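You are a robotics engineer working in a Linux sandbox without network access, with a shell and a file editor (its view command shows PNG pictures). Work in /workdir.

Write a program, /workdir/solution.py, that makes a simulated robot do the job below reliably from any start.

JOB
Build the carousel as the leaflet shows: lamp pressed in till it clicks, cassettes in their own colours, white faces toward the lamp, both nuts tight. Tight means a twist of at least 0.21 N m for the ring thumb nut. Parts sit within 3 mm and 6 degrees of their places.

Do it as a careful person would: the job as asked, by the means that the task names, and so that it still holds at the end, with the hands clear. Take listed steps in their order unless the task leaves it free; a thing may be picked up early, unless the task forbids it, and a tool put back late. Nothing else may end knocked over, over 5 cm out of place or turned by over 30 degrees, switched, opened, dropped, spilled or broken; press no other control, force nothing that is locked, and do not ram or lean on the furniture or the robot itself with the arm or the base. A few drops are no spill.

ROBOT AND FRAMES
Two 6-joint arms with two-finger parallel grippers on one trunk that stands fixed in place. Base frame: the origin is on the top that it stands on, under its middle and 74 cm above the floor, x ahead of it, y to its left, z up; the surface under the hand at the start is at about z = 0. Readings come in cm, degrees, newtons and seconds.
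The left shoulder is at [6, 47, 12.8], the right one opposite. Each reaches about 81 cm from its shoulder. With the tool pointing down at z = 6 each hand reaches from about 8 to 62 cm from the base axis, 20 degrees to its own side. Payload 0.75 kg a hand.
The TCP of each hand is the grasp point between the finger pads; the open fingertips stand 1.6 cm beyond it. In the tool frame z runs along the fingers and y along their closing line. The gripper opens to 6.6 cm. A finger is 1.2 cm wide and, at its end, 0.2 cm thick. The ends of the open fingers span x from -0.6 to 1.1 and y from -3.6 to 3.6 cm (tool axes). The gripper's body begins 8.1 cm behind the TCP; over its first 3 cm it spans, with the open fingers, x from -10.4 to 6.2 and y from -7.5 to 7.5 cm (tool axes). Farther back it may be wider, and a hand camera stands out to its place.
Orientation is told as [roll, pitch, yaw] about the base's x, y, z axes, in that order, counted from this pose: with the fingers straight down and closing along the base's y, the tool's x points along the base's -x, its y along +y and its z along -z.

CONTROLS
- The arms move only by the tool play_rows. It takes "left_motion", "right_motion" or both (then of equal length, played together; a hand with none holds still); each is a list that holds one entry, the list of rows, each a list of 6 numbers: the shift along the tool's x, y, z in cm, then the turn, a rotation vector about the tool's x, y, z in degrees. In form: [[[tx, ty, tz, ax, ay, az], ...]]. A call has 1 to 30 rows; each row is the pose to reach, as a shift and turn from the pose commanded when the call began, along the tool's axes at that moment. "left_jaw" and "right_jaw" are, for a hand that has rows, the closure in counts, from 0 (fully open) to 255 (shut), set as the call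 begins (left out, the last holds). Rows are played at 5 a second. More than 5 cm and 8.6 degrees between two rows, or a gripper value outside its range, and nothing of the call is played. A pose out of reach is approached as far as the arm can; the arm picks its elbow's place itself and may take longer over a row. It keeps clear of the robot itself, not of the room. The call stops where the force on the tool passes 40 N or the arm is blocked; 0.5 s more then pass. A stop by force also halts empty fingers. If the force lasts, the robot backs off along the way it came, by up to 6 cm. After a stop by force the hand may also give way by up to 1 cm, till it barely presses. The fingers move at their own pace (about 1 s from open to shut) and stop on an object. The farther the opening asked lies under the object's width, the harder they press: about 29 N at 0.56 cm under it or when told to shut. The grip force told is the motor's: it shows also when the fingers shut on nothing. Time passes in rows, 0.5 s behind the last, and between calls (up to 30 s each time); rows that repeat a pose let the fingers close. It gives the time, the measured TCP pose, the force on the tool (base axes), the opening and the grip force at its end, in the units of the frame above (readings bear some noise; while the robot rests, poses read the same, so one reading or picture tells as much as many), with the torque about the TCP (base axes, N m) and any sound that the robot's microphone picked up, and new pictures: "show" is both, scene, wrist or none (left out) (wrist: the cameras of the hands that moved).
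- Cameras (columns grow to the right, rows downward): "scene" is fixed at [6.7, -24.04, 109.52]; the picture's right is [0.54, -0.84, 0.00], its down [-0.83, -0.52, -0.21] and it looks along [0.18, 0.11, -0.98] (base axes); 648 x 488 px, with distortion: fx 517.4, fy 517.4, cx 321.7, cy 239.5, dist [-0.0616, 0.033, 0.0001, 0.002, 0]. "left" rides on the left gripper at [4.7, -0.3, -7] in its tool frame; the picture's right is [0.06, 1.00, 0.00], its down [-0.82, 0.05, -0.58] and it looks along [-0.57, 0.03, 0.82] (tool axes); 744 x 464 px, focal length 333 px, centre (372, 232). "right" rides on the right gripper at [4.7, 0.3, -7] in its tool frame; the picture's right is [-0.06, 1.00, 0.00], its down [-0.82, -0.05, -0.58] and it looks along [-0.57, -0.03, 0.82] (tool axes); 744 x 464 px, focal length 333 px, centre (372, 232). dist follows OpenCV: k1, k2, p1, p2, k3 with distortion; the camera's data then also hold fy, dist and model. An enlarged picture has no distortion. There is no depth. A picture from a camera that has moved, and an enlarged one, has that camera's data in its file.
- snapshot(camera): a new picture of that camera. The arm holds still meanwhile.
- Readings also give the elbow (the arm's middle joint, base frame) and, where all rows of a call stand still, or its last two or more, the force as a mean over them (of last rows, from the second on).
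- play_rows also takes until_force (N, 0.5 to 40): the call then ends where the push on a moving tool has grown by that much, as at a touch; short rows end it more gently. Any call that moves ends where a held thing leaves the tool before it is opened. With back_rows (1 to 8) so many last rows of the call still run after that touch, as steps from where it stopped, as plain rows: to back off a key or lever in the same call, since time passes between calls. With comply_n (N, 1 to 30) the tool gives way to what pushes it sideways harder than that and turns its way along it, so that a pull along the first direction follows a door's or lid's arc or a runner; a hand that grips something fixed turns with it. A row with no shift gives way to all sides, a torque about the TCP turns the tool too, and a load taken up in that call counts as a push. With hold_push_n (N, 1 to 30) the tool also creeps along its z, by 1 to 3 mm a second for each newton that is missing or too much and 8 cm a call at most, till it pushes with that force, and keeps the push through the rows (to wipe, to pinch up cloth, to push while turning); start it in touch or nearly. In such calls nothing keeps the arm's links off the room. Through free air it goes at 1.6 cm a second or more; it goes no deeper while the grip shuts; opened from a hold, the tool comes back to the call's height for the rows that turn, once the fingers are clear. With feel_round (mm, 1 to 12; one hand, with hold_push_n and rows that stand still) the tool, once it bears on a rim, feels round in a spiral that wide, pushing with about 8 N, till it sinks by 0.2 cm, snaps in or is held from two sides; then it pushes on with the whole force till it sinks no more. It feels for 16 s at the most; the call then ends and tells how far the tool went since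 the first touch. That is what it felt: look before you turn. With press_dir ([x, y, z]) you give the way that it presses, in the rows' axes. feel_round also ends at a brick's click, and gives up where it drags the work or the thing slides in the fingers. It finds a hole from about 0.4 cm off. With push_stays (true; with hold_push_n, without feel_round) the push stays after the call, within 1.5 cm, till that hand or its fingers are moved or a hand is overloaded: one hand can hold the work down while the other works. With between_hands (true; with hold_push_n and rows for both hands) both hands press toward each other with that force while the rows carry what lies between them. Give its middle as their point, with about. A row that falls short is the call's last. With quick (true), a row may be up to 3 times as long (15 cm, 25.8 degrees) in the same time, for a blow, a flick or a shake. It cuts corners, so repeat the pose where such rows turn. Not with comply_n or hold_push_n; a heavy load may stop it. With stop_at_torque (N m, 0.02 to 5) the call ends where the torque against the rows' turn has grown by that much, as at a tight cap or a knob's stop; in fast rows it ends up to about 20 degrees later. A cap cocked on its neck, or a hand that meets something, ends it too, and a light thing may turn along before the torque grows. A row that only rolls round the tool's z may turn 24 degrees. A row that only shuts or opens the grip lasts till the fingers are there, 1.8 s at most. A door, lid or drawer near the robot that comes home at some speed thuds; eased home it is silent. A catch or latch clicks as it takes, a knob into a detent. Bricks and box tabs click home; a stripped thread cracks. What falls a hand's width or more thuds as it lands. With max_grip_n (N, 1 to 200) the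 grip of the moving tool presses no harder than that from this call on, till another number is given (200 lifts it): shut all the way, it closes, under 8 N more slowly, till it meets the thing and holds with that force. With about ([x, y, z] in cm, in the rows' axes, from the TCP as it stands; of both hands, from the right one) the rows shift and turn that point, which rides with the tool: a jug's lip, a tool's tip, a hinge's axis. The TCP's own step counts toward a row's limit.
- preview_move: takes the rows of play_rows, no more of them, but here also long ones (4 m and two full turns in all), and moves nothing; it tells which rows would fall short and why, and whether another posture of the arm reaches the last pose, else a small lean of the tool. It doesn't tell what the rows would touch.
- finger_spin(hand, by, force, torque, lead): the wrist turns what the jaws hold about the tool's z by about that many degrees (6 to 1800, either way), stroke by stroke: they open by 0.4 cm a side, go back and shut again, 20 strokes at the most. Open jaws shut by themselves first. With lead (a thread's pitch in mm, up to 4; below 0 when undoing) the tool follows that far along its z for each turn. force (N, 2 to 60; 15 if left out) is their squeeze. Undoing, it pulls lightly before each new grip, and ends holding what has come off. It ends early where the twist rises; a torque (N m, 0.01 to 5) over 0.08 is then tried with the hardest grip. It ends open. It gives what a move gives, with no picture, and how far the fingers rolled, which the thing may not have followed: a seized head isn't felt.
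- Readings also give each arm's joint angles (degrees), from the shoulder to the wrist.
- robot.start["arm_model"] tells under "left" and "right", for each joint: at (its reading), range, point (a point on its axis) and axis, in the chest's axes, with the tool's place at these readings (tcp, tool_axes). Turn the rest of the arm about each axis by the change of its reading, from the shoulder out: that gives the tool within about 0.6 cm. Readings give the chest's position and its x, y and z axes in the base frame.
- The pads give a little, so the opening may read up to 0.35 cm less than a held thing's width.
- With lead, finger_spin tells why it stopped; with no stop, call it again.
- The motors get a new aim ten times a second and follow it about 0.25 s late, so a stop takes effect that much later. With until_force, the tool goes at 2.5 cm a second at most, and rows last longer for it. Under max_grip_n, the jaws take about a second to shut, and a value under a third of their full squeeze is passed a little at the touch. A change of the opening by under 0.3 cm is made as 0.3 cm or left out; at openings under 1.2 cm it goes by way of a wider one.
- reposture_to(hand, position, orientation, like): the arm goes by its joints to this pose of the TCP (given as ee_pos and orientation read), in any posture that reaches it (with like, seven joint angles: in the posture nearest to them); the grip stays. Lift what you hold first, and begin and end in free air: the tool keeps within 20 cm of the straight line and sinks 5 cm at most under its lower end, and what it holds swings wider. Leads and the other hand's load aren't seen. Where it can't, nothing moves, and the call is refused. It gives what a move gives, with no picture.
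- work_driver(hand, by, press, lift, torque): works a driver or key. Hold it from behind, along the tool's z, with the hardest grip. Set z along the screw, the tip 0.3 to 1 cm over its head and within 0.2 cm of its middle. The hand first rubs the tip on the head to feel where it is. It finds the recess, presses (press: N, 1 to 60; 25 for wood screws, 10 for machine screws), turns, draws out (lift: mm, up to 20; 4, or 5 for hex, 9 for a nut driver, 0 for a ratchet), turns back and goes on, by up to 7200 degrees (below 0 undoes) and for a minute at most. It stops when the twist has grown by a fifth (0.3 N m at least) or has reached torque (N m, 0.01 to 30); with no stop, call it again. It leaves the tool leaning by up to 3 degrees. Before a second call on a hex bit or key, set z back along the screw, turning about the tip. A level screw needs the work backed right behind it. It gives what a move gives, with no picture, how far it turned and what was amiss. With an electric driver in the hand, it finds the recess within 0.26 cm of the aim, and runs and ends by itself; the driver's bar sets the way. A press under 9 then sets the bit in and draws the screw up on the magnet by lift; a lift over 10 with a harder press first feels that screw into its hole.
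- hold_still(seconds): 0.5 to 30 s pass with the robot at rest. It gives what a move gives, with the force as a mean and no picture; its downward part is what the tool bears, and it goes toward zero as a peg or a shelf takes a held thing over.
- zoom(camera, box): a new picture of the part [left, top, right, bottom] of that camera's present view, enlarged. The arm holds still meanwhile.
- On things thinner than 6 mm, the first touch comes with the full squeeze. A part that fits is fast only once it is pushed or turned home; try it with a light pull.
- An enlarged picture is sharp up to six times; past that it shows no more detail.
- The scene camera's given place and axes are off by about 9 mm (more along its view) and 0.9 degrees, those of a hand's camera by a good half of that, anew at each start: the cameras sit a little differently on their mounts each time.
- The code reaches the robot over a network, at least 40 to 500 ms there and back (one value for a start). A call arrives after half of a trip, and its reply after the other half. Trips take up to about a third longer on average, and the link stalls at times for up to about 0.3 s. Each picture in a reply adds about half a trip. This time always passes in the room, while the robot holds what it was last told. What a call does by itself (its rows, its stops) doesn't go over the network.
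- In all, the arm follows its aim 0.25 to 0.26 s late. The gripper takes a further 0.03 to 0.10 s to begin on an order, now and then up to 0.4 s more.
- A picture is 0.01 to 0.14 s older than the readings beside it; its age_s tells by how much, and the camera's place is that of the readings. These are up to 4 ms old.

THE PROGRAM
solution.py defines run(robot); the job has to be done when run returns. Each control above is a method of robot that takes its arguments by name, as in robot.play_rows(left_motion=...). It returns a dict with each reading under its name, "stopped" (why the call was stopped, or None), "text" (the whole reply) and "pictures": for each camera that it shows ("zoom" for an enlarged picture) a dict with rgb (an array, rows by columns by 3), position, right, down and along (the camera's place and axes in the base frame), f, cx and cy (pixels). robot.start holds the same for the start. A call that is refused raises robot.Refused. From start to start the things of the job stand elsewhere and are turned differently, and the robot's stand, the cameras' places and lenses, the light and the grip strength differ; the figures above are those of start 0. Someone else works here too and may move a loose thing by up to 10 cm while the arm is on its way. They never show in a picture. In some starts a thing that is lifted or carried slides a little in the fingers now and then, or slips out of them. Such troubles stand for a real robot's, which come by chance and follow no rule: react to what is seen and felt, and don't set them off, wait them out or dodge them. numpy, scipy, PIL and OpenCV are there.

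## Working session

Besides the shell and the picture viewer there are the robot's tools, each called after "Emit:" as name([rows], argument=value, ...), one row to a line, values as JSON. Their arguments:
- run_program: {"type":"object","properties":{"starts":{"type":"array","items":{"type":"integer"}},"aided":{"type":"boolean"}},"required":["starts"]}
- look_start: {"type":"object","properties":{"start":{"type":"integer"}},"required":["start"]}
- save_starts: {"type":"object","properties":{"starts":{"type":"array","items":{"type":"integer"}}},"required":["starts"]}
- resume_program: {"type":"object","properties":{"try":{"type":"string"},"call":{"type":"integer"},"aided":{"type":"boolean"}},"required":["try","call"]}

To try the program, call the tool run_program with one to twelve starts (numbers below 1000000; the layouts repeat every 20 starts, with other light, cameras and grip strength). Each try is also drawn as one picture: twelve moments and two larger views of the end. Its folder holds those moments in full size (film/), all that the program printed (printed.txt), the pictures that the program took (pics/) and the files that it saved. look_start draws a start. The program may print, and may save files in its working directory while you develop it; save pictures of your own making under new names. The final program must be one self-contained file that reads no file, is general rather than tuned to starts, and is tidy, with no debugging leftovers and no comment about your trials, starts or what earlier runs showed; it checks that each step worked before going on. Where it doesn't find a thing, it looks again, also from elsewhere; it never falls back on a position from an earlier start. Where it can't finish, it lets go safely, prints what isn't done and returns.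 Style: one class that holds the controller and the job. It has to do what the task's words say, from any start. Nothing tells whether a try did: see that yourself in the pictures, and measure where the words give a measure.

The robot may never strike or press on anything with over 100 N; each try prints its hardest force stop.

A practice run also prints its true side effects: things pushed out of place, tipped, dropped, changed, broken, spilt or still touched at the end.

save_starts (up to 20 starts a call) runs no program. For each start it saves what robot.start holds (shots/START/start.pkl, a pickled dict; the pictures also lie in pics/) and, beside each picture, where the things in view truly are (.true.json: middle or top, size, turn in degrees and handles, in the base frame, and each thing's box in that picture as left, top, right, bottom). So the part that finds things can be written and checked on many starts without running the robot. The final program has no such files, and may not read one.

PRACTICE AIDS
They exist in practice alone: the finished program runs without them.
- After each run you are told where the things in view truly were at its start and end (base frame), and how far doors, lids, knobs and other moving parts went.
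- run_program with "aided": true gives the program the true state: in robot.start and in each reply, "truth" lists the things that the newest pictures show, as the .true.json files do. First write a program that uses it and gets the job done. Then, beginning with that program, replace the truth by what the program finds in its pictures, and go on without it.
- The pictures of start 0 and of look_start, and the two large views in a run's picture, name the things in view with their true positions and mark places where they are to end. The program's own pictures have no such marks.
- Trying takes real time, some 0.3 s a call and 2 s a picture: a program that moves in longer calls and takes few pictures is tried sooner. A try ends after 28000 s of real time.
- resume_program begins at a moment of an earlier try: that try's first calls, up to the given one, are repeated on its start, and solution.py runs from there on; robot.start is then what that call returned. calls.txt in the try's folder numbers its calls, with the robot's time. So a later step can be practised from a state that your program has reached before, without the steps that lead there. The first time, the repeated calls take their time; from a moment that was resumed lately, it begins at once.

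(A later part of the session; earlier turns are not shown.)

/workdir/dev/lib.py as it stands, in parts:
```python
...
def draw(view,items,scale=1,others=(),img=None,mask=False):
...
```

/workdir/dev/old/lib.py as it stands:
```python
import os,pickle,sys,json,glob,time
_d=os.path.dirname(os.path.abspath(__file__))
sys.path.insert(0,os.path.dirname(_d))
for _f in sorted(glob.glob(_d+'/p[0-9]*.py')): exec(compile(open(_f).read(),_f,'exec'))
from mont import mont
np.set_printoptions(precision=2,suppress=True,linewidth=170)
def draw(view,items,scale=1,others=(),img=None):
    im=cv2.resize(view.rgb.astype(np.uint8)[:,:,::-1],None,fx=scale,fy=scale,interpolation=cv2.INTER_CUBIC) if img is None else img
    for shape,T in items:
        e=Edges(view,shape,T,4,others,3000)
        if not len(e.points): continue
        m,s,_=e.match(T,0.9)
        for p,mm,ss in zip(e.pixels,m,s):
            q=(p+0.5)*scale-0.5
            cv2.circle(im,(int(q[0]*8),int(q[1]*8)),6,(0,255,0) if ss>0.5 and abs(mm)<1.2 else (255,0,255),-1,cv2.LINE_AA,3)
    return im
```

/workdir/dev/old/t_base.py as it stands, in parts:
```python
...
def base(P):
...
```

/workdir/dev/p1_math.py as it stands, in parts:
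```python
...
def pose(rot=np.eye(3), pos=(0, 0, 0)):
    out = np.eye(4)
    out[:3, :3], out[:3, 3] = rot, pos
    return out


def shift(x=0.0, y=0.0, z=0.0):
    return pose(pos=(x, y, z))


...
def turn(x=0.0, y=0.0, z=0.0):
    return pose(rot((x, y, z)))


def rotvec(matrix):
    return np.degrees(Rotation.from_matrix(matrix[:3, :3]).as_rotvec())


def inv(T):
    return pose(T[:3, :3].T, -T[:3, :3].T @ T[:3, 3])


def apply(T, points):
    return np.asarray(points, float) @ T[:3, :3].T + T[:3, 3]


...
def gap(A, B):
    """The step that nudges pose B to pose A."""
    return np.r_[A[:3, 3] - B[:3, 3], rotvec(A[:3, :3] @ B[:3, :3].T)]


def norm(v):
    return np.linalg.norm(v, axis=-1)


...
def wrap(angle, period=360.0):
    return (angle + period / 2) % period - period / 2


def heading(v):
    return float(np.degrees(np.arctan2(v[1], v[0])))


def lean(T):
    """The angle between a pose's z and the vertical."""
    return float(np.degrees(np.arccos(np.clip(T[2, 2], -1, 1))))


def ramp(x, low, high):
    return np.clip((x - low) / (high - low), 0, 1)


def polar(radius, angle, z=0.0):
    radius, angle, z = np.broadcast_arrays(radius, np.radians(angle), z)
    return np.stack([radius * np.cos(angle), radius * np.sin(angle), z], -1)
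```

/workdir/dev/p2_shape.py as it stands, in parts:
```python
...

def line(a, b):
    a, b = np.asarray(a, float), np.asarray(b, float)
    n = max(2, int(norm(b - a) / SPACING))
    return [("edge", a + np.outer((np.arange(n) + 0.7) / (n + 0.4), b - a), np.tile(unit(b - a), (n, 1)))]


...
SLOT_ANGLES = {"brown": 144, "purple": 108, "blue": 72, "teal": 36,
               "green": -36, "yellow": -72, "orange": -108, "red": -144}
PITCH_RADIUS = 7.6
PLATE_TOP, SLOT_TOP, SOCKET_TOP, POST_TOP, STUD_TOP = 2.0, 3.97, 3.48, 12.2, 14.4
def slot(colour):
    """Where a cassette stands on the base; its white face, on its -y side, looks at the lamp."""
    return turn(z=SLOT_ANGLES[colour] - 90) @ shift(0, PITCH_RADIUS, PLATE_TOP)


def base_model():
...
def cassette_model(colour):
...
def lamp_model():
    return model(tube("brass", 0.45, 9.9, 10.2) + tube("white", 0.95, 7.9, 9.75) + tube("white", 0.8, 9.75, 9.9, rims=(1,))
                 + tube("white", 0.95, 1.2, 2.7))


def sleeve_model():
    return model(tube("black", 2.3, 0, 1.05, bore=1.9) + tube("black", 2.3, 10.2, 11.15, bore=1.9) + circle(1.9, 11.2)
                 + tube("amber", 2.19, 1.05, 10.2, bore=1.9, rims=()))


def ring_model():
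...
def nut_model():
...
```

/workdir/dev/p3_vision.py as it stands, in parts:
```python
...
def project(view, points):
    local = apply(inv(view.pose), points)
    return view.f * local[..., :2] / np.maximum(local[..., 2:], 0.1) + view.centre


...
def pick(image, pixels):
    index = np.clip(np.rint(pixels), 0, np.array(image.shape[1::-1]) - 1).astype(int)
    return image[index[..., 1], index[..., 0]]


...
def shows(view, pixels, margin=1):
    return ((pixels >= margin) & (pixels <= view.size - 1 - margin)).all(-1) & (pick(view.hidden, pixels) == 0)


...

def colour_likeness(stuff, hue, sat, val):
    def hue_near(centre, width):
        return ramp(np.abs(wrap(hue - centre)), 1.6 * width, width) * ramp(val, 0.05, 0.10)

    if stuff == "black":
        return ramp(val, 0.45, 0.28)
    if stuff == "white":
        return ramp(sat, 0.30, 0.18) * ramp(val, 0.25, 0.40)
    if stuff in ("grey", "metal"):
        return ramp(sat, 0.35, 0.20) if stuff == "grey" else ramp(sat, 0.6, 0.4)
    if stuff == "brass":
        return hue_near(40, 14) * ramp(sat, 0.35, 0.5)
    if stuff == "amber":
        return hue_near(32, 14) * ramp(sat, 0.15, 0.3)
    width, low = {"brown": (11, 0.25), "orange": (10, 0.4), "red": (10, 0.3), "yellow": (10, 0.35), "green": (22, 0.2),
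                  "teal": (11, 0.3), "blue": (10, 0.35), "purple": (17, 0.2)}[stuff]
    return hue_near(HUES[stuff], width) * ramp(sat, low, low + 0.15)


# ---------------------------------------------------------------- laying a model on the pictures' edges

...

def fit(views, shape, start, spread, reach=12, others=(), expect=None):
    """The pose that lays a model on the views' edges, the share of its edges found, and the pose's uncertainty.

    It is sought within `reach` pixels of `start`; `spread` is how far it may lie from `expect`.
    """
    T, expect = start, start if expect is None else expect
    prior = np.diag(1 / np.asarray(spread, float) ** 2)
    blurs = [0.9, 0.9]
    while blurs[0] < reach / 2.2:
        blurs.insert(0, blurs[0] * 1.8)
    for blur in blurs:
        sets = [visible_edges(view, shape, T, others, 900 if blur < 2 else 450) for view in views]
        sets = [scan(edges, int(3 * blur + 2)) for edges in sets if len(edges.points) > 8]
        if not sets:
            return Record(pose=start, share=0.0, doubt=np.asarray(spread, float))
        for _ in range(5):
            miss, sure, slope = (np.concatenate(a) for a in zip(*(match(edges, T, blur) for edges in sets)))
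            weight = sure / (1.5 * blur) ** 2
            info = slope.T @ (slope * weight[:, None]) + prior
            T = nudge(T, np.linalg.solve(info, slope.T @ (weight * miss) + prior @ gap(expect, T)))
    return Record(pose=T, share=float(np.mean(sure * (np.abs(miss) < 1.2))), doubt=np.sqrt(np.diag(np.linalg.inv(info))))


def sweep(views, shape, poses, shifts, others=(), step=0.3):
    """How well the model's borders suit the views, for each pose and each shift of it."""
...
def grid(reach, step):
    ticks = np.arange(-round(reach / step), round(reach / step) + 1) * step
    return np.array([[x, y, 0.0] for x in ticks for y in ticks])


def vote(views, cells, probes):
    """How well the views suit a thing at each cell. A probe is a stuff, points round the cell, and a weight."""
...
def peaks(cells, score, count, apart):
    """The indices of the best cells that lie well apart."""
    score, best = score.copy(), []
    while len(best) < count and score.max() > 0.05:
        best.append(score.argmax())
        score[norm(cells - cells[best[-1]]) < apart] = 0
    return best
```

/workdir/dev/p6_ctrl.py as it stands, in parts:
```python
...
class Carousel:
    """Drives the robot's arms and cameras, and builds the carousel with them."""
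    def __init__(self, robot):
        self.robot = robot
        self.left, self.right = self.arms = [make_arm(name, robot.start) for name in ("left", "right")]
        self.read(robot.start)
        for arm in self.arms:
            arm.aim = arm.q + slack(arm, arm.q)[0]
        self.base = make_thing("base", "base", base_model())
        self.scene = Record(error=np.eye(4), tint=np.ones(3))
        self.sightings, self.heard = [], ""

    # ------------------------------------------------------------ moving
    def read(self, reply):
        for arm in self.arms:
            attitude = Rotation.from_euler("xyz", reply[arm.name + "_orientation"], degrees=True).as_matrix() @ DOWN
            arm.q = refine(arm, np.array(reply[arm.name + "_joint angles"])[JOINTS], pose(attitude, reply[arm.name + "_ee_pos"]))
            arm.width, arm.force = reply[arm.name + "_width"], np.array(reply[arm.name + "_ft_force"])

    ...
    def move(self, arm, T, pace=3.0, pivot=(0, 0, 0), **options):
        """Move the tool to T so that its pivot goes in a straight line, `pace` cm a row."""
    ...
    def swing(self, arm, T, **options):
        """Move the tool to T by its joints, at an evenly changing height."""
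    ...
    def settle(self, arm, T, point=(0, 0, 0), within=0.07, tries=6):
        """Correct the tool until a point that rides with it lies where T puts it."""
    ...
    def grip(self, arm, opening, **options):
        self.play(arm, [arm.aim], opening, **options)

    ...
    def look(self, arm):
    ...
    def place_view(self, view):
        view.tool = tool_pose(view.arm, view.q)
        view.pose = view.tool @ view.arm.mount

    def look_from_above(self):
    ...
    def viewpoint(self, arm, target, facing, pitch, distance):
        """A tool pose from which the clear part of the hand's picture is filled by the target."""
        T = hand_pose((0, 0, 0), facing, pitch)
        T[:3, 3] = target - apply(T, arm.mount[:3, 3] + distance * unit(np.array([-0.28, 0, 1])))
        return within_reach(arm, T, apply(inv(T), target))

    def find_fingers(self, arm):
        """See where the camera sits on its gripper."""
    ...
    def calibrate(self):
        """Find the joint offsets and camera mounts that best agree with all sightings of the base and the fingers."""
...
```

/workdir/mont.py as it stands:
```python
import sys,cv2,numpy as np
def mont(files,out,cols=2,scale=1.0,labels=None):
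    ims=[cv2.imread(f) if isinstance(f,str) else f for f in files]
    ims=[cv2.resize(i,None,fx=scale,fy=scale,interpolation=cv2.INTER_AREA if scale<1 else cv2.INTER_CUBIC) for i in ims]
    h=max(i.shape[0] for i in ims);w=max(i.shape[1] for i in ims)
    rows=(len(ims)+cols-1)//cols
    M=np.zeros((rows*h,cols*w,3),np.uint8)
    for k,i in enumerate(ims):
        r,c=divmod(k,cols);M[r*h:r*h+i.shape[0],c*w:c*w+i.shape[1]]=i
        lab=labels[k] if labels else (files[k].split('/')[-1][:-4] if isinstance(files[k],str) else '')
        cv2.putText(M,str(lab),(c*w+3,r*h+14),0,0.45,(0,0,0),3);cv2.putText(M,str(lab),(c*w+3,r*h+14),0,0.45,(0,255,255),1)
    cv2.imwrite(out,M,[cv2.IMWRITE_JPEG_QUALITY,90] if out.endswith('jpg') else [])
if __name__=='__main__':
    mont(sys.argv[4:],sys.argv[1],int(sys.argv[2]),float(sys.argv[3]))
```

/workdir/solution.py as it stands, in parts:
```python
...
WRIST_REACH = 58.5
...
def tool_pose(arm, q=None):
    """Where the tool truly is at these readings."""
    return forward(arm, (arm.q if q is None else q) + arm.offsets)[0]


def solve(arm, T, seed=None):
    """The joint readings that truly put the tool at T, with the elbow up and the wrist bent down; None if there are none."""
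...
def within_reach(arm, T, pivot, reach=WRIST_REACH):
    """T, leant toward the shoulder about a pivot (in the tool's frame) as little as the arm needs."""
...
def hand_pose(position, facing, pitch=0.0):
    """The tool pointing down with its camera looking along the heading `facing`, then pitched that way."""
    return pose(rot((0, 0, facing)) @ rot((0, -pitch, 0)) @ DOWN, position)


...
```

View /workdir/v/a.jpg

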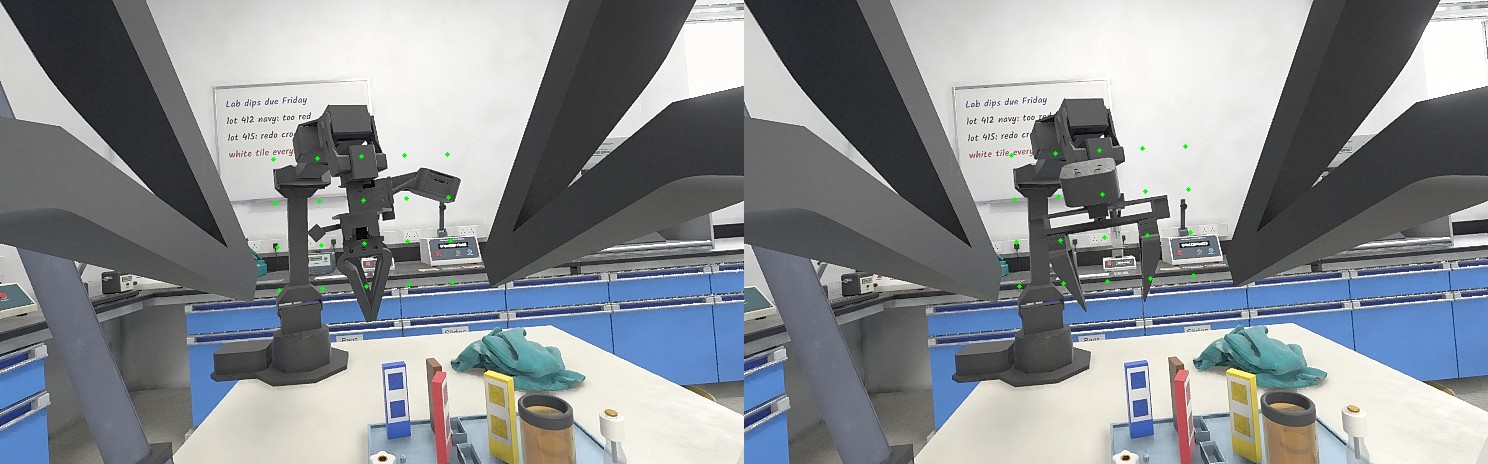

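```bash
cd /workdir
python3 - <<'E'
s=open('dev/p3_vision.py').read()
a=s.index('def colour_likeness');b=s.index('# ---------------------------------------------------------------- laying')
s=s[:a]+'''def colour_likeness(stuff, hue, sat, val):
    if stuff == "black":
        return ramp(val, 0.45, 0.28)
    if stuff == "white":
        return ramp(sat, 0.30, 0.18) * ramp(val, 0.25, 0.40)
    if stuff in ("grey", "metal"):
        return ramp(sat, 0.35, 0.20) if stuff == "grey" else ramp(sat, 0.6, 0.4)
    centre, width, palest = TINGES[stuff]
    like = ramp(np.abs(wrap(hue - centre)), 1.6 * width, width) * ramp(val, 0.05, 0.10) * ramp(sat, palest, palest + 0.15)
    if stuff in ("brown", "orange"):
        vivid = ramp(sat + 0.6 * val, 0.76, 0.94)
        like *= 0.15 + 0.85 * (vivid if stuff == "orange" else 1 - vivid)
    return like


'''+s[b:]
s=s.replace('''def fit(views, shape, start, spread, reach=12, others=(), expect=None):
    """The pose that lays a model on the views' edges, the share of its edges found, and the pose's uncertainty.

    It is sought within `reach` pixels of `start`; `spread` is how far it may lie from `expect`.
    """
    T, expect = start, start if expect is None else expect
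    prior = np.diag(1 / np.asarray(spread, float) ** 2)
''','''def fit(views, shape, start, spread, reach=12, others=(), about=None):
    """The pose that lays a model on the views' edges, and the share of its edges that were found.

    It is sought within `reach` pixels of `start`; `spread` is how far it may shift and turn in the frame `about`.
    """
    T, about = start, shift(*start[:3, 3]) if about is None else about
    lever = np.kron(np.eye(2), about[:3, :3].T)
    lever[:3, 3:] = about[:3, :3].T @ np.radians(np.cross(np.eye(3), about[:3, 3] - start[:3, 3])).T
    prior = lever.T @ np.diag(1 / np.asarray(spread, float) ** 2) @ lever
''').replace('prior @ gap(expect, T)','prior @ gap(start, T)').replace('return Record(pose=start, share=0.0, doubt=np.asarray(spread, float))','return Record(pose=start, share=0.0)').replace(', doubt=np.sqrt(np.diag(np.linalg.inv(info))))',')')
open('dev/p3_vision.py','w').write(s)
s=open('dev/p2_shape.py').read()
a=s.index('HUES =');b=s.index('def line(')
s=s[:a]+'''TINGES = {  # hue, its tolerance, and the least saturation
    "brown": (18, 11, 0.2), "purple": (268, 18, 0.2), "blue": (228, 10, 0.38), "teal": (185, 12, 0.3),
    "green": (138, 22, 0.2), "yellow": (50, 9, 0.33), "orange": (22, 10, 0.35), "red": (355, 10, 0.3),
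    "brass": (40, 14, 0.3), "amber": (32, 14, 0.13)}
STUFFS = ["unknown", "metal", "grey", "white", "black", *TINGES]


'''+s[b:]
open('dev/p2_shape.py','w').write(s)
E
cat > dev/p5_things.py <<'E'


# ---------------------------------------------------------------- the things: how each is found, held and placed

OPEN = 6.61
FLOOR = 0.3
TABLE = np.array([[x, y, 0] for x in np.arange(8, 60, 0.6) for y in np.arange(-74, 38, 0.6)])
Trouble = RuntimeError


def round_about(radius, z, count=8):
    return polar(radius, np.arange(count) * 360 / count, z)


def upright(*heights):
    return np.array([[0, 0, z] for z in heights])


def stance(place, yaws, probes, tilt=0.5, turning=False):
    """A way to rest on the bench, with the probes that look for it; `turning` ones are tried at several yaws."""
    return Record(place=place, yaws=yaws, probes=probes, turns=np.arange(0, 180, 15) if turning else [0],
                  spread=[1, 1, 0.3 + tilt / 8, tilt, tilt, 6 if len(yaws) > 1 else 0.01])


def grasps_from_above(height, facings, pitches=(0,), leans=(0,), slides=(0,)):
    """Tool poses in a thing's frame, each with its drawback."""
    return [(shift(slide, 0, height) @ hand_pose((0, 0, 0), facing, pitch) @ turn(x=side),
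             abs(pitch) / 8 + abs(side) + abs(slide)) for facing in facings for pitch in pitches for side in leans for slide in slides]


def make_thing(name, shape, stances, grasps=(), width=0.0, gape=0.0, goals=(), entry=0.0, push=12, round_sided=True):
    """`width` is what the fingers hold and `gape` how wide they open for it; `entry` is the height of first contact."""
    return Record(name=name, shape=shape, stances=stances, grasps=grasps, width=width, gape=gape, goals=goals, entry=entry,
                  push=push, round_sided=round_sided, pose=None, stance=None, seat=None)


def make_cassette(colour):
    flat = np.array([[x, 0, 1] for x in (-4.3, -3, -1, 1, 3, 4.3)])
    beside = np.array([[x, y, 0.5] for x in (-3, 0, 3) for y in (-3, 3)] + [[-6.5, 0, 0.5], [6.5, 0, 0.5]])
    lying = [(colour, flat, 1), (colour, beside, -1)]
    stances = [stance(shift(z=FLOOR), np.arange(0, 360, 15),
                      [(colour, upright(1.8, 4, 6, 7.8, 9.9), 1), (colour, round_about(2.9, 9.5), -0.8)])]
    stances += [stance(shift(z=FLOOR + 0.6) @ turn(x=90 * side) @ shift(z=-5), np.arange(0, 360, 15), lying, 6, True)
                for side in (-1, 1)]
    grasps = grasps_from_above(9.2, (0, 180), (0, -12, 12, -24, 24), (0, -4, 4), (0, -0.6, 0.6))
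    return make_thing(colour + " cassette", cassette_model(colour), stances, grasps, 1.2, 2.5, [slot(colour)], SLOT_TOP,
                      round_sided=False)


def make_lamp():
    probes = [("brass", upright(10.2), 1), ("white", upright(9, 2.2), 0.5), ("brass", round_about(1.3, 10), -1)]
    grasps = grasps_from_above(9.6, np.arange(0, 360, 15), np.arange(0, 41, 4))
    return make_thing("lamp", lamp_model(), [stance(shift(z=0.6), [0], probes)], grasps, 1.9, 3.6,
                      [turn(z=yaw) @ shift(z=2.3) for yaw in range(0, 360, 15)], SOCKET_TOP)


def make_sleeve():
    probes = [("amber", upright(3.5, 5.5, 7.5), 1), ("black", round_about(2.15, 11.2), 1), ("black", round_about(3.2, 11), -0.5)]
    grasps = grasps_from_above(10.7, np.arange(0, 360, 15), np.arange(0, 31, 6))
    return make_thing("filter sleeve", sleeve_model(), [stance(shift(z=FLOOR), [0], probes)], grasps, 4.6, 6.2,
                      [turn(z=yaw) @ shift(z=PLATE_TOP) for yaw in range(0, 360, 15)], 2.77)


def make_ring():
    probes = [("edge", round_about(radius, z, 16), 1) for radius, z in ((8.7, 1.7), (6.58, 1.7), (2.8, 3.3))]
    probes += [("edge", round_about(7.65, 1.7, 16), -1.5), ("edge", round_about(4.7, 1.7), -0.5)]
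    grasps = grasps_from_above(2.3, (0, 180, -20, 20, 160, 200), (0, -10, 10))
    return make_thing("top ring", ring_model(), [stance(shift(z=0.9), np.arange(0, 180, 10), probes, 5)], grasps, 5.7, OPEN,
                      [turn(z=yaw) @ shift(z=POST_TOP) for yaw in (0, 180)], STUD_TOP)


def make_nut(name, side):
    probes = [("brass", upright(2.0), 1), ("white", round_about(1.0, 2.0), 0.5), ("brass", round_about(1.1, 2.0), -1.5)]
    grasps = grasps_from_above(2.05, np.arange(0, 360, 18), (0, 10, 20, 30))
    return make_thing(name, nut_model(), [stance(shift(z=FLOOR), np.arange(0, 72, 12), probes)], grasps, 2.9, 4.4,
                      [shift(PITCH_RADIUS * side, 0, POST_TOP + 0.8) @ turn(z=yaw) for yaw in range(0, 360, 15)], STUD_TOP)


def best_sweep(views, shape, poses, shifts, others=()):
    score = sweep(views, shape, poses, shifts, others)
    i, k = np.unravel_index(score.argmax(), score.shape)
    return shift(*shifts[k]) @ poses[i]


def recognise(view, thing, how, spot, reach, yaws=None):
    """Fit a thing, resting in that stance, within `reach` cm of a spot on the bench."""
    poses = [shift(*spot[:2]) @ turn(z=yaw) @ how.place for yaw in (how.yaws if yaws is None else yaws)]
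    start = best_sweep([view], thing.shape, poses, grid(reach, 0.3))
    pixels = 0.45 * view.f / norm(apply(start, thing.shape.middle) - view.pose[:3, 3])
    found = fit([view], thing.shape, start, how.spread, pixels, about=shift(*spot[:2]))
    found.stance = how
    return found


def find(thing, views, cells):
    """The best fit of a thing at any of the cells, or None."""
    best, best_support = None, 0.0
    for how in thing.stances:
        stuff, points, _ = how.probes[0]
        likely = cells[vote(views, cells, [(stuff, points.mean(0, keepdims=True), 1)]) > 0.1] if len(how.turns) > 1 else cells
        if not len(likely):
            continue
        score = np.max([vote(views, likely, [(stuff, apply(turn(z=yaw), points), weight) for stuff, points, weight in how.probes])
                        for yaw in how.turns], 0)
        for spot in likely[peaks(likely, score, 4, 2.5)]:
            box = apply(shift(*spot) @ how.place, thing.shape.points[::7])
            worth = [shows(view, project(view, box)).mean() ** 3 * view.f / norm(box[0] - view.pose[:3, 3]) for view in views]
            fits = [recognise(views[i], thing, how, spot, 1.2) for i in np.argsort(worth)[::-1][:3] if worth[i] > 1]
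            support = sum(max(0, found.share - 0.3) for found in fits)
            if support > best_support:
                best, best_support = max(fits, key=lambda found: found.share), support
            if best_support > 0.6:
                return best
    return best if best_support > 0.15 else None


def find_base(views, shape, cells, yaws):
    """The base's fit, found by the colours of its slots."""
    def probes(yaw):
        return [(colour, apply(turn(z=yaw) @ slot(colour), [[-1.2, 0, 1.2], [1.2, 0, 1.2]]), 1 / 8) for colour in SLOT_ANGLES]

    scores = np.array([vote(views, cells, probes(yaw)) for yaw in yaws])
    best = Record(pose=None, share=0.0)
    for index in peaks(cells, scores.max(0), 3, 4):
        near = [shift(*cells[index]) @ turn(z=yaws[scores[:, index].argmax()] + more) for more in (-8, -4, 0, 4, 8)]
        found = fit(views, shape, best_sweep(views, shape, near, grid(1.5, 0.3)), [2, 2, 2, 4, 4, 6], 14)
        best = max(best, found, key=lambda one: one.share)
        if best.share > 0.5:
            break
    return best


def gripper_points(opening):
    """Points all over the fingers and the underside of the gripper, in the tool's frame."""
    fingers = [[x, side * (opening / 2 + y), z] for side in (-1, 1) for z, y, back, front in
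               ((1.6, 0.25, -0.3, 0.9), (0.6, 0.65, -0.7, 1.1), (-0.5, 1.1, -1.1, 1.3), (-1.5, 1.55, -1.5, 1.5), (-4.5, 2.5, -2.7, 2.7))
               for x in (back, (back + front) / 2, front)]
    rail = [[x, y, -8.1] for x in (-2.2, 2.2) for y in np.linspace(-7.5, 7.5, 9)]
    housings = [[x, y * side, z] for x, y, z in ((5.2, 1.2, -6), (6.2, 1.2, -7.2), (-6, 2.8, -8.1), (-10.4, 2.8, -9.3))
                for side in (-1, 0, 1)]
    return np.array(fingers + rail + housings)


def distance_to(thing, T, points):
    """How far the nearest of the points lies outside the thing's bounds."""
    local, half = apply(inv(T), points) - thing.shape.middle, thing.shape.size / 2
    if thing.round_sided:
        local, half = np.c_[norm(local[:, :2]), local[:, 2]], half[1:]
    beyond = np.abs(local) - half
    return float((norm(np.maximum(beyond, 0)) + np.minimum(beyond.max(1), 0)).min())
E
python3 - <<'E'
s=open('/workdir/dev/p6_ctrl.py').read()
s=s.replace('''        self.base = make_thing("base", "base", base_model())
        self.scene = Record(error=np.eye(4), tint=np.ones(3))
        self.sightings, self.heard = [], ""
''','''        self.base = make_thing("base", base_model(), [])
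        self.lamp, self.sleeve, self.ring = make_lamp(), make_sleeve(), make_ring()
        self.cassettes = [make_cassette(colour) for colour in SLOT_ANGLES]
        self.nuts = [make_nut("first nut", 1), make_nut("second nut", -1)]
        self.parts = [self.lamp, *self.cassettes, self.sleeve, self.ring, *self.nuts]
        self.scene = Record(error=np.eye(4), tint=np.ones(3))
        self.sightings, self.views, self.heard, self.reply = [], [], "", None
''')
open('/workdir/dev/p6_ctrl.py','w').write(s)
E
cat > dev/p7_job.py <<'E'

    # ------------------------------------------------------------ surveying the bench

    def park(self, arm):
        self.travel(arm, hand_pose(arm.shoulder * [1, 1, 0] + [17, -4 * arm.side, 30], 0))

    def balance(self, view, T, owner):
        """Take a camera's colour cast from the base's grey plate."""
        pixels = project(view, apply(T, np.r_[round_about(4.2, PLATE_TOP, 24), round_about(5.4, PLATE_TOP, 24)]))
        grey = np.median(pick(view.rgb, pixels[shows(view, pixels)]), 0)
        owner.tint[:] = np.clip(grey / grey.mean(), 0.85, 1.15)
        view.maps = {}

    def sight_base(self, arm, facing, pitch, distance):
        """Look at the base from one side, and use it to calibrate the arm."""
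        self.travel(arm, self.viewpoint(arm, apply(self.base.pose, [0, 0, PLATE_TOP]), facing, pitch, distance), rest=2)
        view = self.look(arm)
        found = fit([view], self.base.shape, self.base.pose, [2, 2, 2, 4, 4, 4], 14)
        if found.share < 0.6:
            found = find_base([view], self.base.shape, self.base.pose[:3, 3] + grid(14, 1), np.arange(0, 360, 10))
        if found.share > 0.45:
            self.balance(view, found.pose, arm)
            self.sightings.append(Record(arm=arm, q=view.q, seen=inv(view.pose) @ found.pose))
            self.calibrate()
        return view

    def look_round(self, arm, turned=0):
        """Pictures of the bench on an arm's side."""
        views = []
        for azimuth, out, facing in ((25, 28, 20), (55, 42, 35), (72, 40, -40)) if arm is self.left else ((25, 30, -60), (0, 24, 0), (-25, 30, 60)):
            position = arm.shoulder * [1, 1, 0] + polar(out, -arm.side * (azimuth + turned / 4), 30)
            self.travel(arm, hand_pose(position, -arm.side * (azimuth + facing + turned), 4), rest=1)
            views.append(self.look(arm))
        return views

    def survey(self):
        for arm in self.arms:
            self.park(arm)
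            self.find_fingers(arm)
        overhead = self.look_from_above()
        found = find_base([overhead], self.base.shape, TABLE[::3], np.arange(0, 360, 10))
        if found.share < 0.3:
            raise Trouble("the base was not found")
        self.base.pose = shift(*found.pose[:2, 3]) @ turn(z=heading(found.pose[:3, 0]))
        self.balance(overhead, found.pose, self.scene)
        for arm, shots in ((self.right, ((0, 0, 32), (-90, 0, 32), (-45, 20, 32), (45, 20, 32), (100, 0, 32))),
                           (self.left, ((0, 25, 38), (-50, 10, 36), (50, 10, 36)))):
            out = heading(self.base.pose[:3, 3] - arm.shoulder)
            self.views += [self.sight_base(arm, out + facing, pitch, distance) for facing, pitch, distance in shots]
            self.views += self.look_round(arm)
            self.park(arm)
        for view in self.views:
            self.place_view(view)
        self.scene.error = shift(*(self.base.pose[:3, 3] - found.pose[:3, 3]))
        overhead.pose = self.scene.error @ overhead.pose
        self.views.append(overhead)
        for part in self.parts:
            self.locate(part, self.views)

    def locate(self, thing, views):
        """Find a thing in these views, anywhere but on the base or where its twin is."""
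        free = norm(TABLE - self.base.pose[:3, 3]) > 10.5
        for nut in self.nuts:
            if thing in self.nuts and nut is not thing and nut.pose is not None:
                free &= norm(TABLE[:, :2] - nut.pose[:2, 3]) > 2.2
        found = find(thing, views, TABLE[free])
        thing.pose, thing.stance = (found.pose, found.stance) if found else (None, None)
        return found is not None

    def search(self, thing):
        """Look for a thing afresh, with each camera in turn and from more and more sides."""
        for arm in self.arms:
            self.park(arm)
        views = [self.look_from_above()]
        for turned in (0, 30, -30):
            for arm in self.arms:
                views += self.look_round(arm, turned)
                self.park(arm)
            if self.locate(thing, views):
                return
        raise Trouble(f"the {thing.name} was not found")

    # ------------------------------------------------------------ carrying

    def lowest(self, arm):
        """The point of the hand or its load that hangs lowest, in the tool's frame."""
        return np.array([0, 0, 1.6]) if arm.load is None or arm.grip[2, 3] < 1.6 else arm.grip[:3, 3]

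    def travel(self, arm, T, **options):
        """Rise above everything on the bench and swing over to T, or to above it."""
        pivot = self.lowest(arm)

        def raised(pose_):
            return within_reach(arm, shift(z=max(0, CLEAR_HEIGHT - apply(pose_, pivot)[2])) @ pose_, pivot)

        now = tool_pose(arm)
        if apply(now, pivot)[2] < CLEAR_HEIGHT - 0.8:
            self.move(arm, raised(now), pivot=pivot)
        other = self.arms[arm is self.left]
        if norm((tool_pose(other) - T)[:2, 3]) < 32 and abs(tool_pose(other)[1, 3]) < 40 or other.side * tool_pose(other)[1, 3] < 12 and other.side * T[1, 3] > -12:
            self.park(other)
        self.swing(arm, raised(T), **options)

    def room(self, T, opening, thing):
        """How much room the gripper has at T, among the other things, above the bench and before the leaflet."""
        points = apply(T, gripper_points(opening))
        local = apply(inv(self.base.pose), points)
        posts = np.maximum(norm(np.c_[np.abs(local[:, 0]) - PITCH_RADIUS, local[:, 1]]) - 0.75, local[:, 2] - STUD_TOP)
        rooms = [distance_to(other, other.pose, points) for other in self.parts
                 if other is not thing and other.pose is not None and (other is not self.ring or other.seat is None)]
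        return min(*rooms, (LEAFLET_FOOT - points[:, 0] + 0.5 * points[:, 2]).min(), 9 if thing in self.nuts else posts.min())

    def drawback(self, arm, T, opening, thing):
        """How awkward a tool pose is; infinite if the arm can't take it."""
        stretch = norm(apply(T, arm.wrist) - arm.shoulder) - WRIST_REACH
        q = solve(arm, T) if stretch < 1 else None
        if q is None or abs(q[5]) > 160:
            return np.inf
        return 2 * max(0, stretch + 1) + abs(q[5]) / 200 + 12 * max(0, 0.5 - self.room(T, opening, thing))

    def best_goal(self, arm, thing, grip, goals):
        """Of the poses that would do for a thing held thus, the least awkward, and how awkward it is."""
        costs = [self.drawback(arm, goal @ inv(grip), thing.width + 0.8, thing) for goal in goals]
        return goals[int(np.argmin(costs))], min(costs)

    def plan(self, thing, arms):
        """The best arm and grasp for a thing, and whether it can go straight into the carousel from there."""
        options = []
        for arm in arms:
            for grasp, cost in thing.grasps:
                T = thing.pose @ grasp
                stretch = norm(apply(T, arm.wrist) - arm.shoulder) - WRIST_REACH
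                if stretch < 1:
                    options.append((cost + 2 * max(0, stretch + 1), cost, arm, grasp))
        best = Record(cost=np.inf)
        for bound, cost, arm, grasp in sorted(options, key=lambda option: option[0]):
            plain = arm is self.right and (thing is self.lamp or thing is self.ring or grasp[2, 2] < -0.999)
            if bound + 4 * (not plain) >= best.cost or (thing is self.lamp and not plain):
                continue
            cost += self.drawback(arm, thing.pose @ grasp, thing.gape, thing)
            onward = 4
            if plain and cost < best.cost:
                goals = [self.base.pose @ goal for goal in thing.goals[::1 + len(thing.goals) // 10]]
                onward = self.best_goal(arm, thing, inv(grasp), goals)[1] / 4
            if cost + onward < best.cost:
                best = Record(cost=cost + onward, arm=arm, grasp=grasp, direct=plain)
        if best.cost == np.inf:
            raise Trouble(f"the {thing.name} is out of reach")
        return best

    def inspect(self, arm, thing, T):
        """Look at a thing from above a grasp and a little to the side; False if it isn't about there."""
        aside = T[:3, 1] * np.sign(T[:3, 1] @ (arm.shoulder - T[:3, 3])) * (0 if thing.round_sided else 6)
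        self.travel(arm, shift(*aside) @ T @ shift(-1.0, 0, -11), opening=OPEN, rest=1)
        view = self.look(arm)
        spot = (thing.pose @ inv(thing.stance.place))[:3, 3]
        found = recognise(view, thing, thing.stance, spot, 2.1)
        if found.share < 0.45:
            return False
        thing.pose = self.same_way(thing, found.pose)
        return True

    def same_way(self, thing, T):
        """Of the poses that look alike, the one nearest to the thing's last known pose."""
        yaws = thing.stance.yaws
        period = 1 if len(yaws) == 1 else yaws[-1] + yaws[1]
        turned = heading(T[:3, 0]) - heading(thing.pose[:3, 0])
        return T @ turn(z=wrap(turned, period) - turned) if period < 360 else T

    def take(self, arm, thing, grasp):
        """Close in on a thing, grip it and lift it clear; False if it isn't in the hand then."""
        pivot = (0, 0, 1.6)
        self.travel(arm, shift(z=4) @ thing.pose @ grasp, opening=max(thing.gape, 3.2))
        self.move(arm, within_reach(arm, shift(z=4) @ thing.pose @ grasp, pivot, WRIST_REACH + 1), rest=1)
        found = fit([self.look(arm)], thing.shape, thing.pose, thing.stance.spread, 20)
        if found.share < 0.4 or norm(gap(found.pose, thing.pose)[:3]) > 1.5:
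            return False
        thing.pose = found.pose
        T = thing.pose @ grasp
        top = apply(thing.pose, thing.shape.points)[:, 2].max()
        above = shift(z=top + 0.4 - apply(T, pivot)[2]) @ T
        self.move(arm, above, opening=thing.gape)
        self.settle(arm, above, pivot, 0.12)
        if not self.move(arm, T, 0.8, until_force=10):
            return False
        self.settle(arm, T, within=0.09, tries=3)
        self.grip(arm, 0)
        if abs(arm.width - thing.width) > 0.5:
            self.grip(arm, thing.gape)
            return False
        arm.load, arm.grip = thing, inv(tool_pose(arm)) @ thing.pose
        arm.grip = shift(y=-apply(arm.grip, grasp[:3, 3])[1]) @ arm.grip
        self.move(arm, within_reach(arm, shift(z=2.5) @ tool_pose(arm), self.lowest(arm), WRIST_REACH + 1.3), 0.8, self.lowest(arm))
        return self.holds(arm)

    def holds(self, arm):
        if arm.load is not None and abs(arm.width - arm.load.width) > 0.6:
            arm.load.pose, arm.load = None, None
        return arm.load is not None

    def see_load(self, arm, view):
        """Measure how the thing lies in the hand."""
        if not self.holds(arm):
            return False
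        found = fit([view], arm.load.shape, view.tool @ arm.grip, [0.4, 0.1, 0.4, 2, 4, 2], 25, about=view.tool)
        if found.share > 0.4:
            arm.grip = inv(view.tool) @ found.pose
        return found.share > 0.4

    def let_go(self, arm):
        thing = arm.load
        thing.pose, arm.load = tool_pose(arm) @ arm.grip, None
        self.grip(arm, min(OPEN, thing.width + 1.0))
        self.move(arm, within_reach(arm, shift(z=3.5) @ tool_pose(arm), (0, 0, 1.6), WRIST_REACH + 1.3), 1.2, (0, 0, 1.6))

    def free_spot(self):
        """A bare place on the bench that both hands reach well."""
        far = np.max([norm(TABLE[:, :2] - arm.shoulder[:2]) for arm in self.arms], 0)
        cells = TABLE[(far < 54) & (TABLE[:, 0] > 12)]
        disc = np.r_[round_about(1, 0), round_about(2.4, 0, 16), round_about(3.6, 0, 24)]
        cost = 20 * vote(self.views, cells, [("edge", disc, 1)]) + np.max([norm(cells - arm.shoulder) for arm in self.arms], 0) / 4
        for other in self.parts + [self.base]:
            if other.pose is not None and all(other is not arm.load for arm in self.arms):
                cost += 3 * np.maximum(0, 6 + other.shape.size[0] / 2 - norm(cells[:, :2] - other.pose[:2, 3]))
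        return cells[cost.argmin()]

    def set_down(self, arm):
        """Stand the thing in the hand on a free spot."""
        thing, spot = arm.load, self.free_spot()
        goal, _ = self.best_goal(arm, thing, arm.grip, [shift(*spot) @ turn(z=yaw) for yaw in range(0, 360, 30)])
        self.travel(arm, goal @ inv(arm.grip))
        self.move(arm, shift(z=3) @ goal @ inv(arm.grip), pivot=self.lowest(arm), rest=1)
        if not self.see_load(arm, self.look(arm)) and arm.load is None:
            return
        self.move(arm, shift(z=0.8) @ goal @ inv(arm.grip), 1.0)
        self.settle(arm, shift(z=0.8) @ goal @ inv(arm.grip), within=0.15, tries=2)
        self.move(arm, shift(z=-0.6) @ goal @ inv(arm.grip), 0.15, until_force=4)
        self.let_go(arm)
        thing.stance = thing.stances[0]

    def fetch(self, thing):
        """Get a thing into the right hand, by way of a free spot if need be."""
        for _ in range(8):
            if thing.pose is None:
                self.search(thing)
            plan = self.plan(thing, self.arms)
            if not self.inspect(plan.arm, thing, thing.pose @ plan.grasp):
                thing.pose = None
                continue
            plan = self.plan(thing, [plan.arm])
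            if self.take(plan.arm, thing, plan.grasp):
                if plan.direct:
                    return
                self.set_down(plan.arm)
        raise Trouble(f"the {thing.name} could not be picked up")

    # ------------------------------------------------------------ putting parts in

    def see_base(self, view):
        """Measure where the base stands; False if it isn't about where it was."""
        others = [(part.shape, self.base.pose @ part.seat) for part in self.parts if part.seat is not None]
        if view.arm.load is not None:
            others.append((view.arm.load.shape, view.tool @ view.arm.grip))
        found = fit([view], self.base.shape, self.base.pose, [1, 1, 1, 1, 1, 3], 12, others)
        if found.share > 0.4:
            self.base.pose = found.pose
            for part in self.parts:
                if part.seat is not None:
                    part.pose = found.pose @ part.seat
        return found.share > 0.4

    def bring_over(self, thing, goal, height):
        """Hold the thing in the right hand exactly over its place, its foot at this height."""
        arm = self.right

        def target(z):
            return self.base.pose @ shift(z=z - goal[2, 3]) @ goal @ inv(arm.grip)

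        self.travel(arm, target(CLEAR_HEIGHT), rest=1)
        for z in ([13] if height < 11 else []) + [height + 0.8, height]:
            view = self.look(arm)
            if not self.see_load(arm, view) or not self.see_base(view):
                return False
            T = within_reach(arm, target(z), arm.grip[:3, 3], WRIST_REACH + 1)
            self.move(arm, T, 2.0, arm.grip[:3, 3], rest=int(z > height))
        self.settle(arm, T, arm.grip[:3, 3])
        return True

    def lower(self, thing, goal):
        """Lower the thing into its place; how far above it the thing stays."""
        arm = self.right
        self.move(arm, self.base.pose @ shift(z=-0.25) @ goal @ inv(arm.grip), 0.3, until_force=thing.push)
        return (inv(self.base.pose) @ tool_pose(arm) @ arm.grip)[2, 3] - goal[2, 3]

    def insert(self, thing):
        arm = self.right
        for _ in range(5):
            if not self.holds(arm):
                self.fetch(thing)
            goal = inv(self.base.pose) @ self.best_goal(arm, thing, arm.grip, [self.base.pose @ goal for goal in thing.goals])[0]
            if self.bring_over(thing, goal, thing.entry + 0.35) and self.lower(thing, goal) < 0.4:
                self.let_go(arm)
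                thing.seat = goal
                return
        raise Trouble(f"the {thing.name} would not go in")
E
sed -i 's/^FLOOR = 0.3/FLOOR, CLEAR_HEIGHT, LEAFLET_FOOT = 0.3, 16.0, 51.0/' dev/p5_things.py
cat > dev/dbg.py <<'E'


# ---- development hooks
import pickle, traceback, inspect as _inspect
EVENTS, LINES, CLOCK = [], [], [0, 0]
def note(*a):
    LINES.append('%4d %6.1f ' % tuple(CLOCK) + ' '.join(np.array2string(x, precision=2, suppress_small=True, max_line_width=200) if isinstance(x, np.ndarray) else '%.2f' % x if isinstance(x, float) else str(x) for x in a))
class Spy:
    def __init__(s, robot): s.r = robot; s.start = robot.start; s.Refused = robot.Refused
    def __getattr__(s, name):
        def f(**k):
            r = getattr(s.r, name)(**k); CLOCK[0] += 1; CLOCK[1] = r.get('clock', CLOCK[1])
            known = ('clock', 'left', 'right', 'chest')
            extra = [l for l in r['text'].split('\n') if l and not l.startswith(known)]
            if name not in ('snapshot', 'zoom') and (r['stopped'] or extra or name != 'play_rows'): note('   <', name, r['stopped'], ' | '.join(extra)[:400])
            return r
        return f
_make_view, _fit, VIEWS = make_view, fit, []
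def make_view(p):
    v = _make_view(p); v.id = len(VIEWS); VIEWS.append(Record(jpg=cv2.imencode('.png', v.rgb.astype(np.uint8))[1], call=CLOCK[0], live=v)); return v
JOB = []
def fit(views, shape, start, *a, **k):
    r = _fit(views, shape, start, *a, **k)
    name = next((t.name for t in JOB[0].parts + [JOB[0].base] if t.shape is shape), 'fingers')
    who = _inspect.stack(0)[1].function
    EVENTS.append((views[0].id, name, who, start, r.pose, r.share, views[0].pose))
    if who not in ('recognise', 'find_fingers', 'sight_base', 'find_base') or _inspect.stack(0)[2].function == 'inspect': note('   fit', who, 'v%d' % views[0].id, name, r.share, gap(r.pose, start))
    return r
def spy_on(name):
    f = getattr(Carousel, name)
    def g(s, *a, **k):
        r = f(s, *a, **k)
        d = [x.name for x in a if hasattr(x, 'name')]
        if name == 'plan': note(name, *d, r.arm.name, r.direct, r.cost, 'grasp', r.grasp[:3, 3], 'tilt', 180 - lean(r.grasp))
        elif name == 'settle':
            pt = a[2] if len(a) > 2 else (0, 0, 0); note('   settle', r, gap(a[1] @ shift(*pt), tool_pose(a[0]) @ shift(*pt)))
        elif name == 'locate': note(name, *d, r and a[0].pose[:3, 3], r and heading(a[0].pose[:3, 0]), r and lean(a[0].pose))
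        elif name == 'calibrate': note(name, r, s.left.offsets, s.right.offsets)
        elif name == 'grip': note('   grip', a[1], '->', a[0].width)
        elif name == 'see_load': note('   load', r, *([a[0].grip[:3, 3], rotvec(a[0].grip)] if r else []), a[0].width)
        else: note(name, *d, r, 'F', s.right.force)
        return r
    setattr(Carousel, name, g)
for _n in 'plan settle locate calibrate grip see_load inspect take set_down bring_over lower insert search free_spot press_home screw verify stand_up'.split():
    if hasattr(Carousel, _n): spy_on(_n)
def run(robot):
    t0 = time.time(); job = Carousel(Spy(robot)); JOB.append(job)
    try: script(job)
    except Exception: note(traceback.format_exc()[-700:]); print(LINES[-1])
    note('real', time.time() - t0)
    open('log.txt', 'w').write('\n'.join(LINES) + '\n')
    for v in VIEWS:
        l = v.live; v.data = dict(f=l.f, centre=l.centre, size=l.size, pose=l.pose, tint=l.tint, hidden=cv2.imencode('.png', l.hidden)[1], tool=getattr(l, 'tool', None), arm=getattr(getattr(l, 'arm', None), 'name', 'scene'), q=getattr(l, 'q', None)); v.live = None
    pickle.dump((VIEWS, EVENTS, [v.id for v in job.views], job.base.pose, [(a.offsets, a.mount) for a in job.arms]), open('dbg.pkl', 'wb'))
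E
cat >> dev/lib.py <<'E'
THINGS={t.name:t for t in [make_lamp(),make_sleeve(),make_ring(),make_nut('first nut',1),make_nut('second nut',-1),make_thing('base',base_model(),[])]+[make_cassette(c) for c in SLOT_ANGLES]}
def rundir(r): return sorted(glob.glob(f'{_d}/../runs/{int(r):03d}_*'))[0]
def load(r):
    V,E,ids,B,cal=pickle.load(open(rundir(r)+'/dbg.pkl','rb'))
    def view(i):
        d=dict(V[i].data);d['hidden']=cv2.imdecode(d['hidden'],0);return Record(rgb=cv2.imdecode(V[i].jpg,1).astype(np.float32),maps={},id=i,**d)
    return Record(view=view,events=E,survey=ids,base=B,cal=cal,n=len(V),calls=[v.call for v in V])
E
cat > dev/show.py <<'E'
# show.py run cols scale id id ...   (overlay of the last fits in those views; id with r = raw; CROP=x0,y0,x1,y1)
from lib import *
R=load(sys.argv[1]);ims=[];sc=float(sys.argv[3]);crop=os.environ.get('CROP')
for a in sys.argv[4:]:
    i=int(a.rstrip('r'));v=R.view(i);last={}
    for e in R.events:
        if e[0]==i and e[1] in THINGS and (e[1] not in last or e[5]>last[e[1]][5] or e[2]!='recognise'): last[e[1]]=e
    im=draw(v,[] if a[-1]=='r' else [(THINGS[n].shape,v.pose@inv(e[6])@e[4]) for n,e in last.items()],max(sc,1))
    if crop: x0,y0,x1,y1=(int(int(c)*max(sc,1)) for c in crop.split(','));im=im[y0:y1,x0:x1].copy()
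    ims.append(im)
mont(ims,'v/a.jpg',int(sys.argv[2]),min(sc,1),sys.argv[4:])
E
cat > mk.sh <<'E'
#!/bin/bash
# mk.sh [script]: debug build; mk.sh final: the real thing
cd /workdir
if [ "$1" = final ]; then cat dev/p[1-9]*.py dev/z_run.py > solution.py
else (echo "import time"; cat dev/p[1-9]*.py dev/dbg.py dev/${1:-s_all}.py) > solution.py; fi
python3 -c "import solution"; rm -rf __pycache__
E
chmod +x mk.sh; sed -i '/^import time/d' dev/p1_math.py
cat > dev/s_test.py <<'E'
def script(job):
    job.survey()
    for c in (job.cassettes[1], job.cassettes[0]): job.insert(c)
    job.fetch(job.lamp)
    job.travel(job.right, hand_pose((22,-8,24),60,10))
    job.see_load(job.right, job.look(job.right))
    for f,p in ((-90,45),(-60,55)):
        job.swing(job.left, hand_pose((18,14,18),f,p),rest=2); job.look(job.left)
E
./mk.sh s_test; cat > dev/t3.py <<'E'
from lib import *
views,log,arms,B,S=pickle.load(open(glob.glob('runs/009*/survey.pkl')[0],'rb'))
for v in views: v.rgb=v.rgb.astype(np.float32)
cells=TABLE[norm(TABLE-B[:3,3])>10.5]
for n,t in THINGS.items():
    if n in('base','second nut'): continue
    t0=time.time();f=find(t,views,cells);print(n,f and (f.pose[:3,3],round(heading(f.pose[:3,0])),round(f.share,2)),round(time.time()-t0,1))
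E
python3 dev/t3.py
```

```text
Traceback (most recent call last):
  File "/workdir/dev/t3.py", line 1, in <module>
    from lib import *
  File "/workdir/dev/lib.py", line 4, in <module>
    for _f in sorted(glob.glob(_d+'/p[0-9]*.py')): exec(compile(open(_f).read(),_f,'exec'))
                                                        ~~~~~~~^^^^^^^^^^^^^^^^^^^^^^^^^^^
  File "/workdir/dev/p7_job.py", line 4
    def park(self, arm):
IndentationError: unexpected indent
```

```bash
cd /workdir; python3 - <<'E'
s=open('dev/lib.py').read()
s=s.replace("for _f in sorted(glob.glob(_d+'/p[0-9]*.py')): exec(compile(open(_f).read(),_f,'exec'))","open('/tmp/all.py','w').write(''.join(open(_f).read() for _f in sorted(glob.glob(_d+'/p[0-9]*.py'))));exec(compile(open('/tmp/all.py').read(),'/tmp/all.py','exec'))")
open('dev/lib.py','w').write(s)
E
python3 dev/t3.py
```

```text
lamp (array([40.06,  1.61,  0.66]), 0, 0.78) 0.6
filter sleeve (array([36.1 , 17.65,  0.08]), 0, 0.73) 0.4
top ring (array([ 32.09, -46.01,   1.28]), 81, 0.83) 0.9
first nut (array([37.02, 10.43,  0.79]), -5, 0.68) 0.4
brown cassette (array([ 44.54, -50.68,   0.54]), -90, 0.66) 0.5
purple cassette (array([ 44.53, -44.74,   0.55]), -91, 0.78) 0.5
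blue cassette (array([23.3 ,  9.07,  0.31]), -110, 0.83) 0.5
teal cassette (array([ 45.94, -59.31,   0.42]), 6, 0.81) 0.6
green cassette (array([ 47.26, -40.19,   0.47]), -92, 0.78) 0.5
yellow cassette (array([28.77, 15.55,  0.43]), 82, 0.87) 0.4
orange cassette (array([ 44.54, -50.68,   0.53]), -90, 0.77) 0.5
red cassette (array([35.88,  4.94,  0.42]), 111, 0.86) 0.5
```

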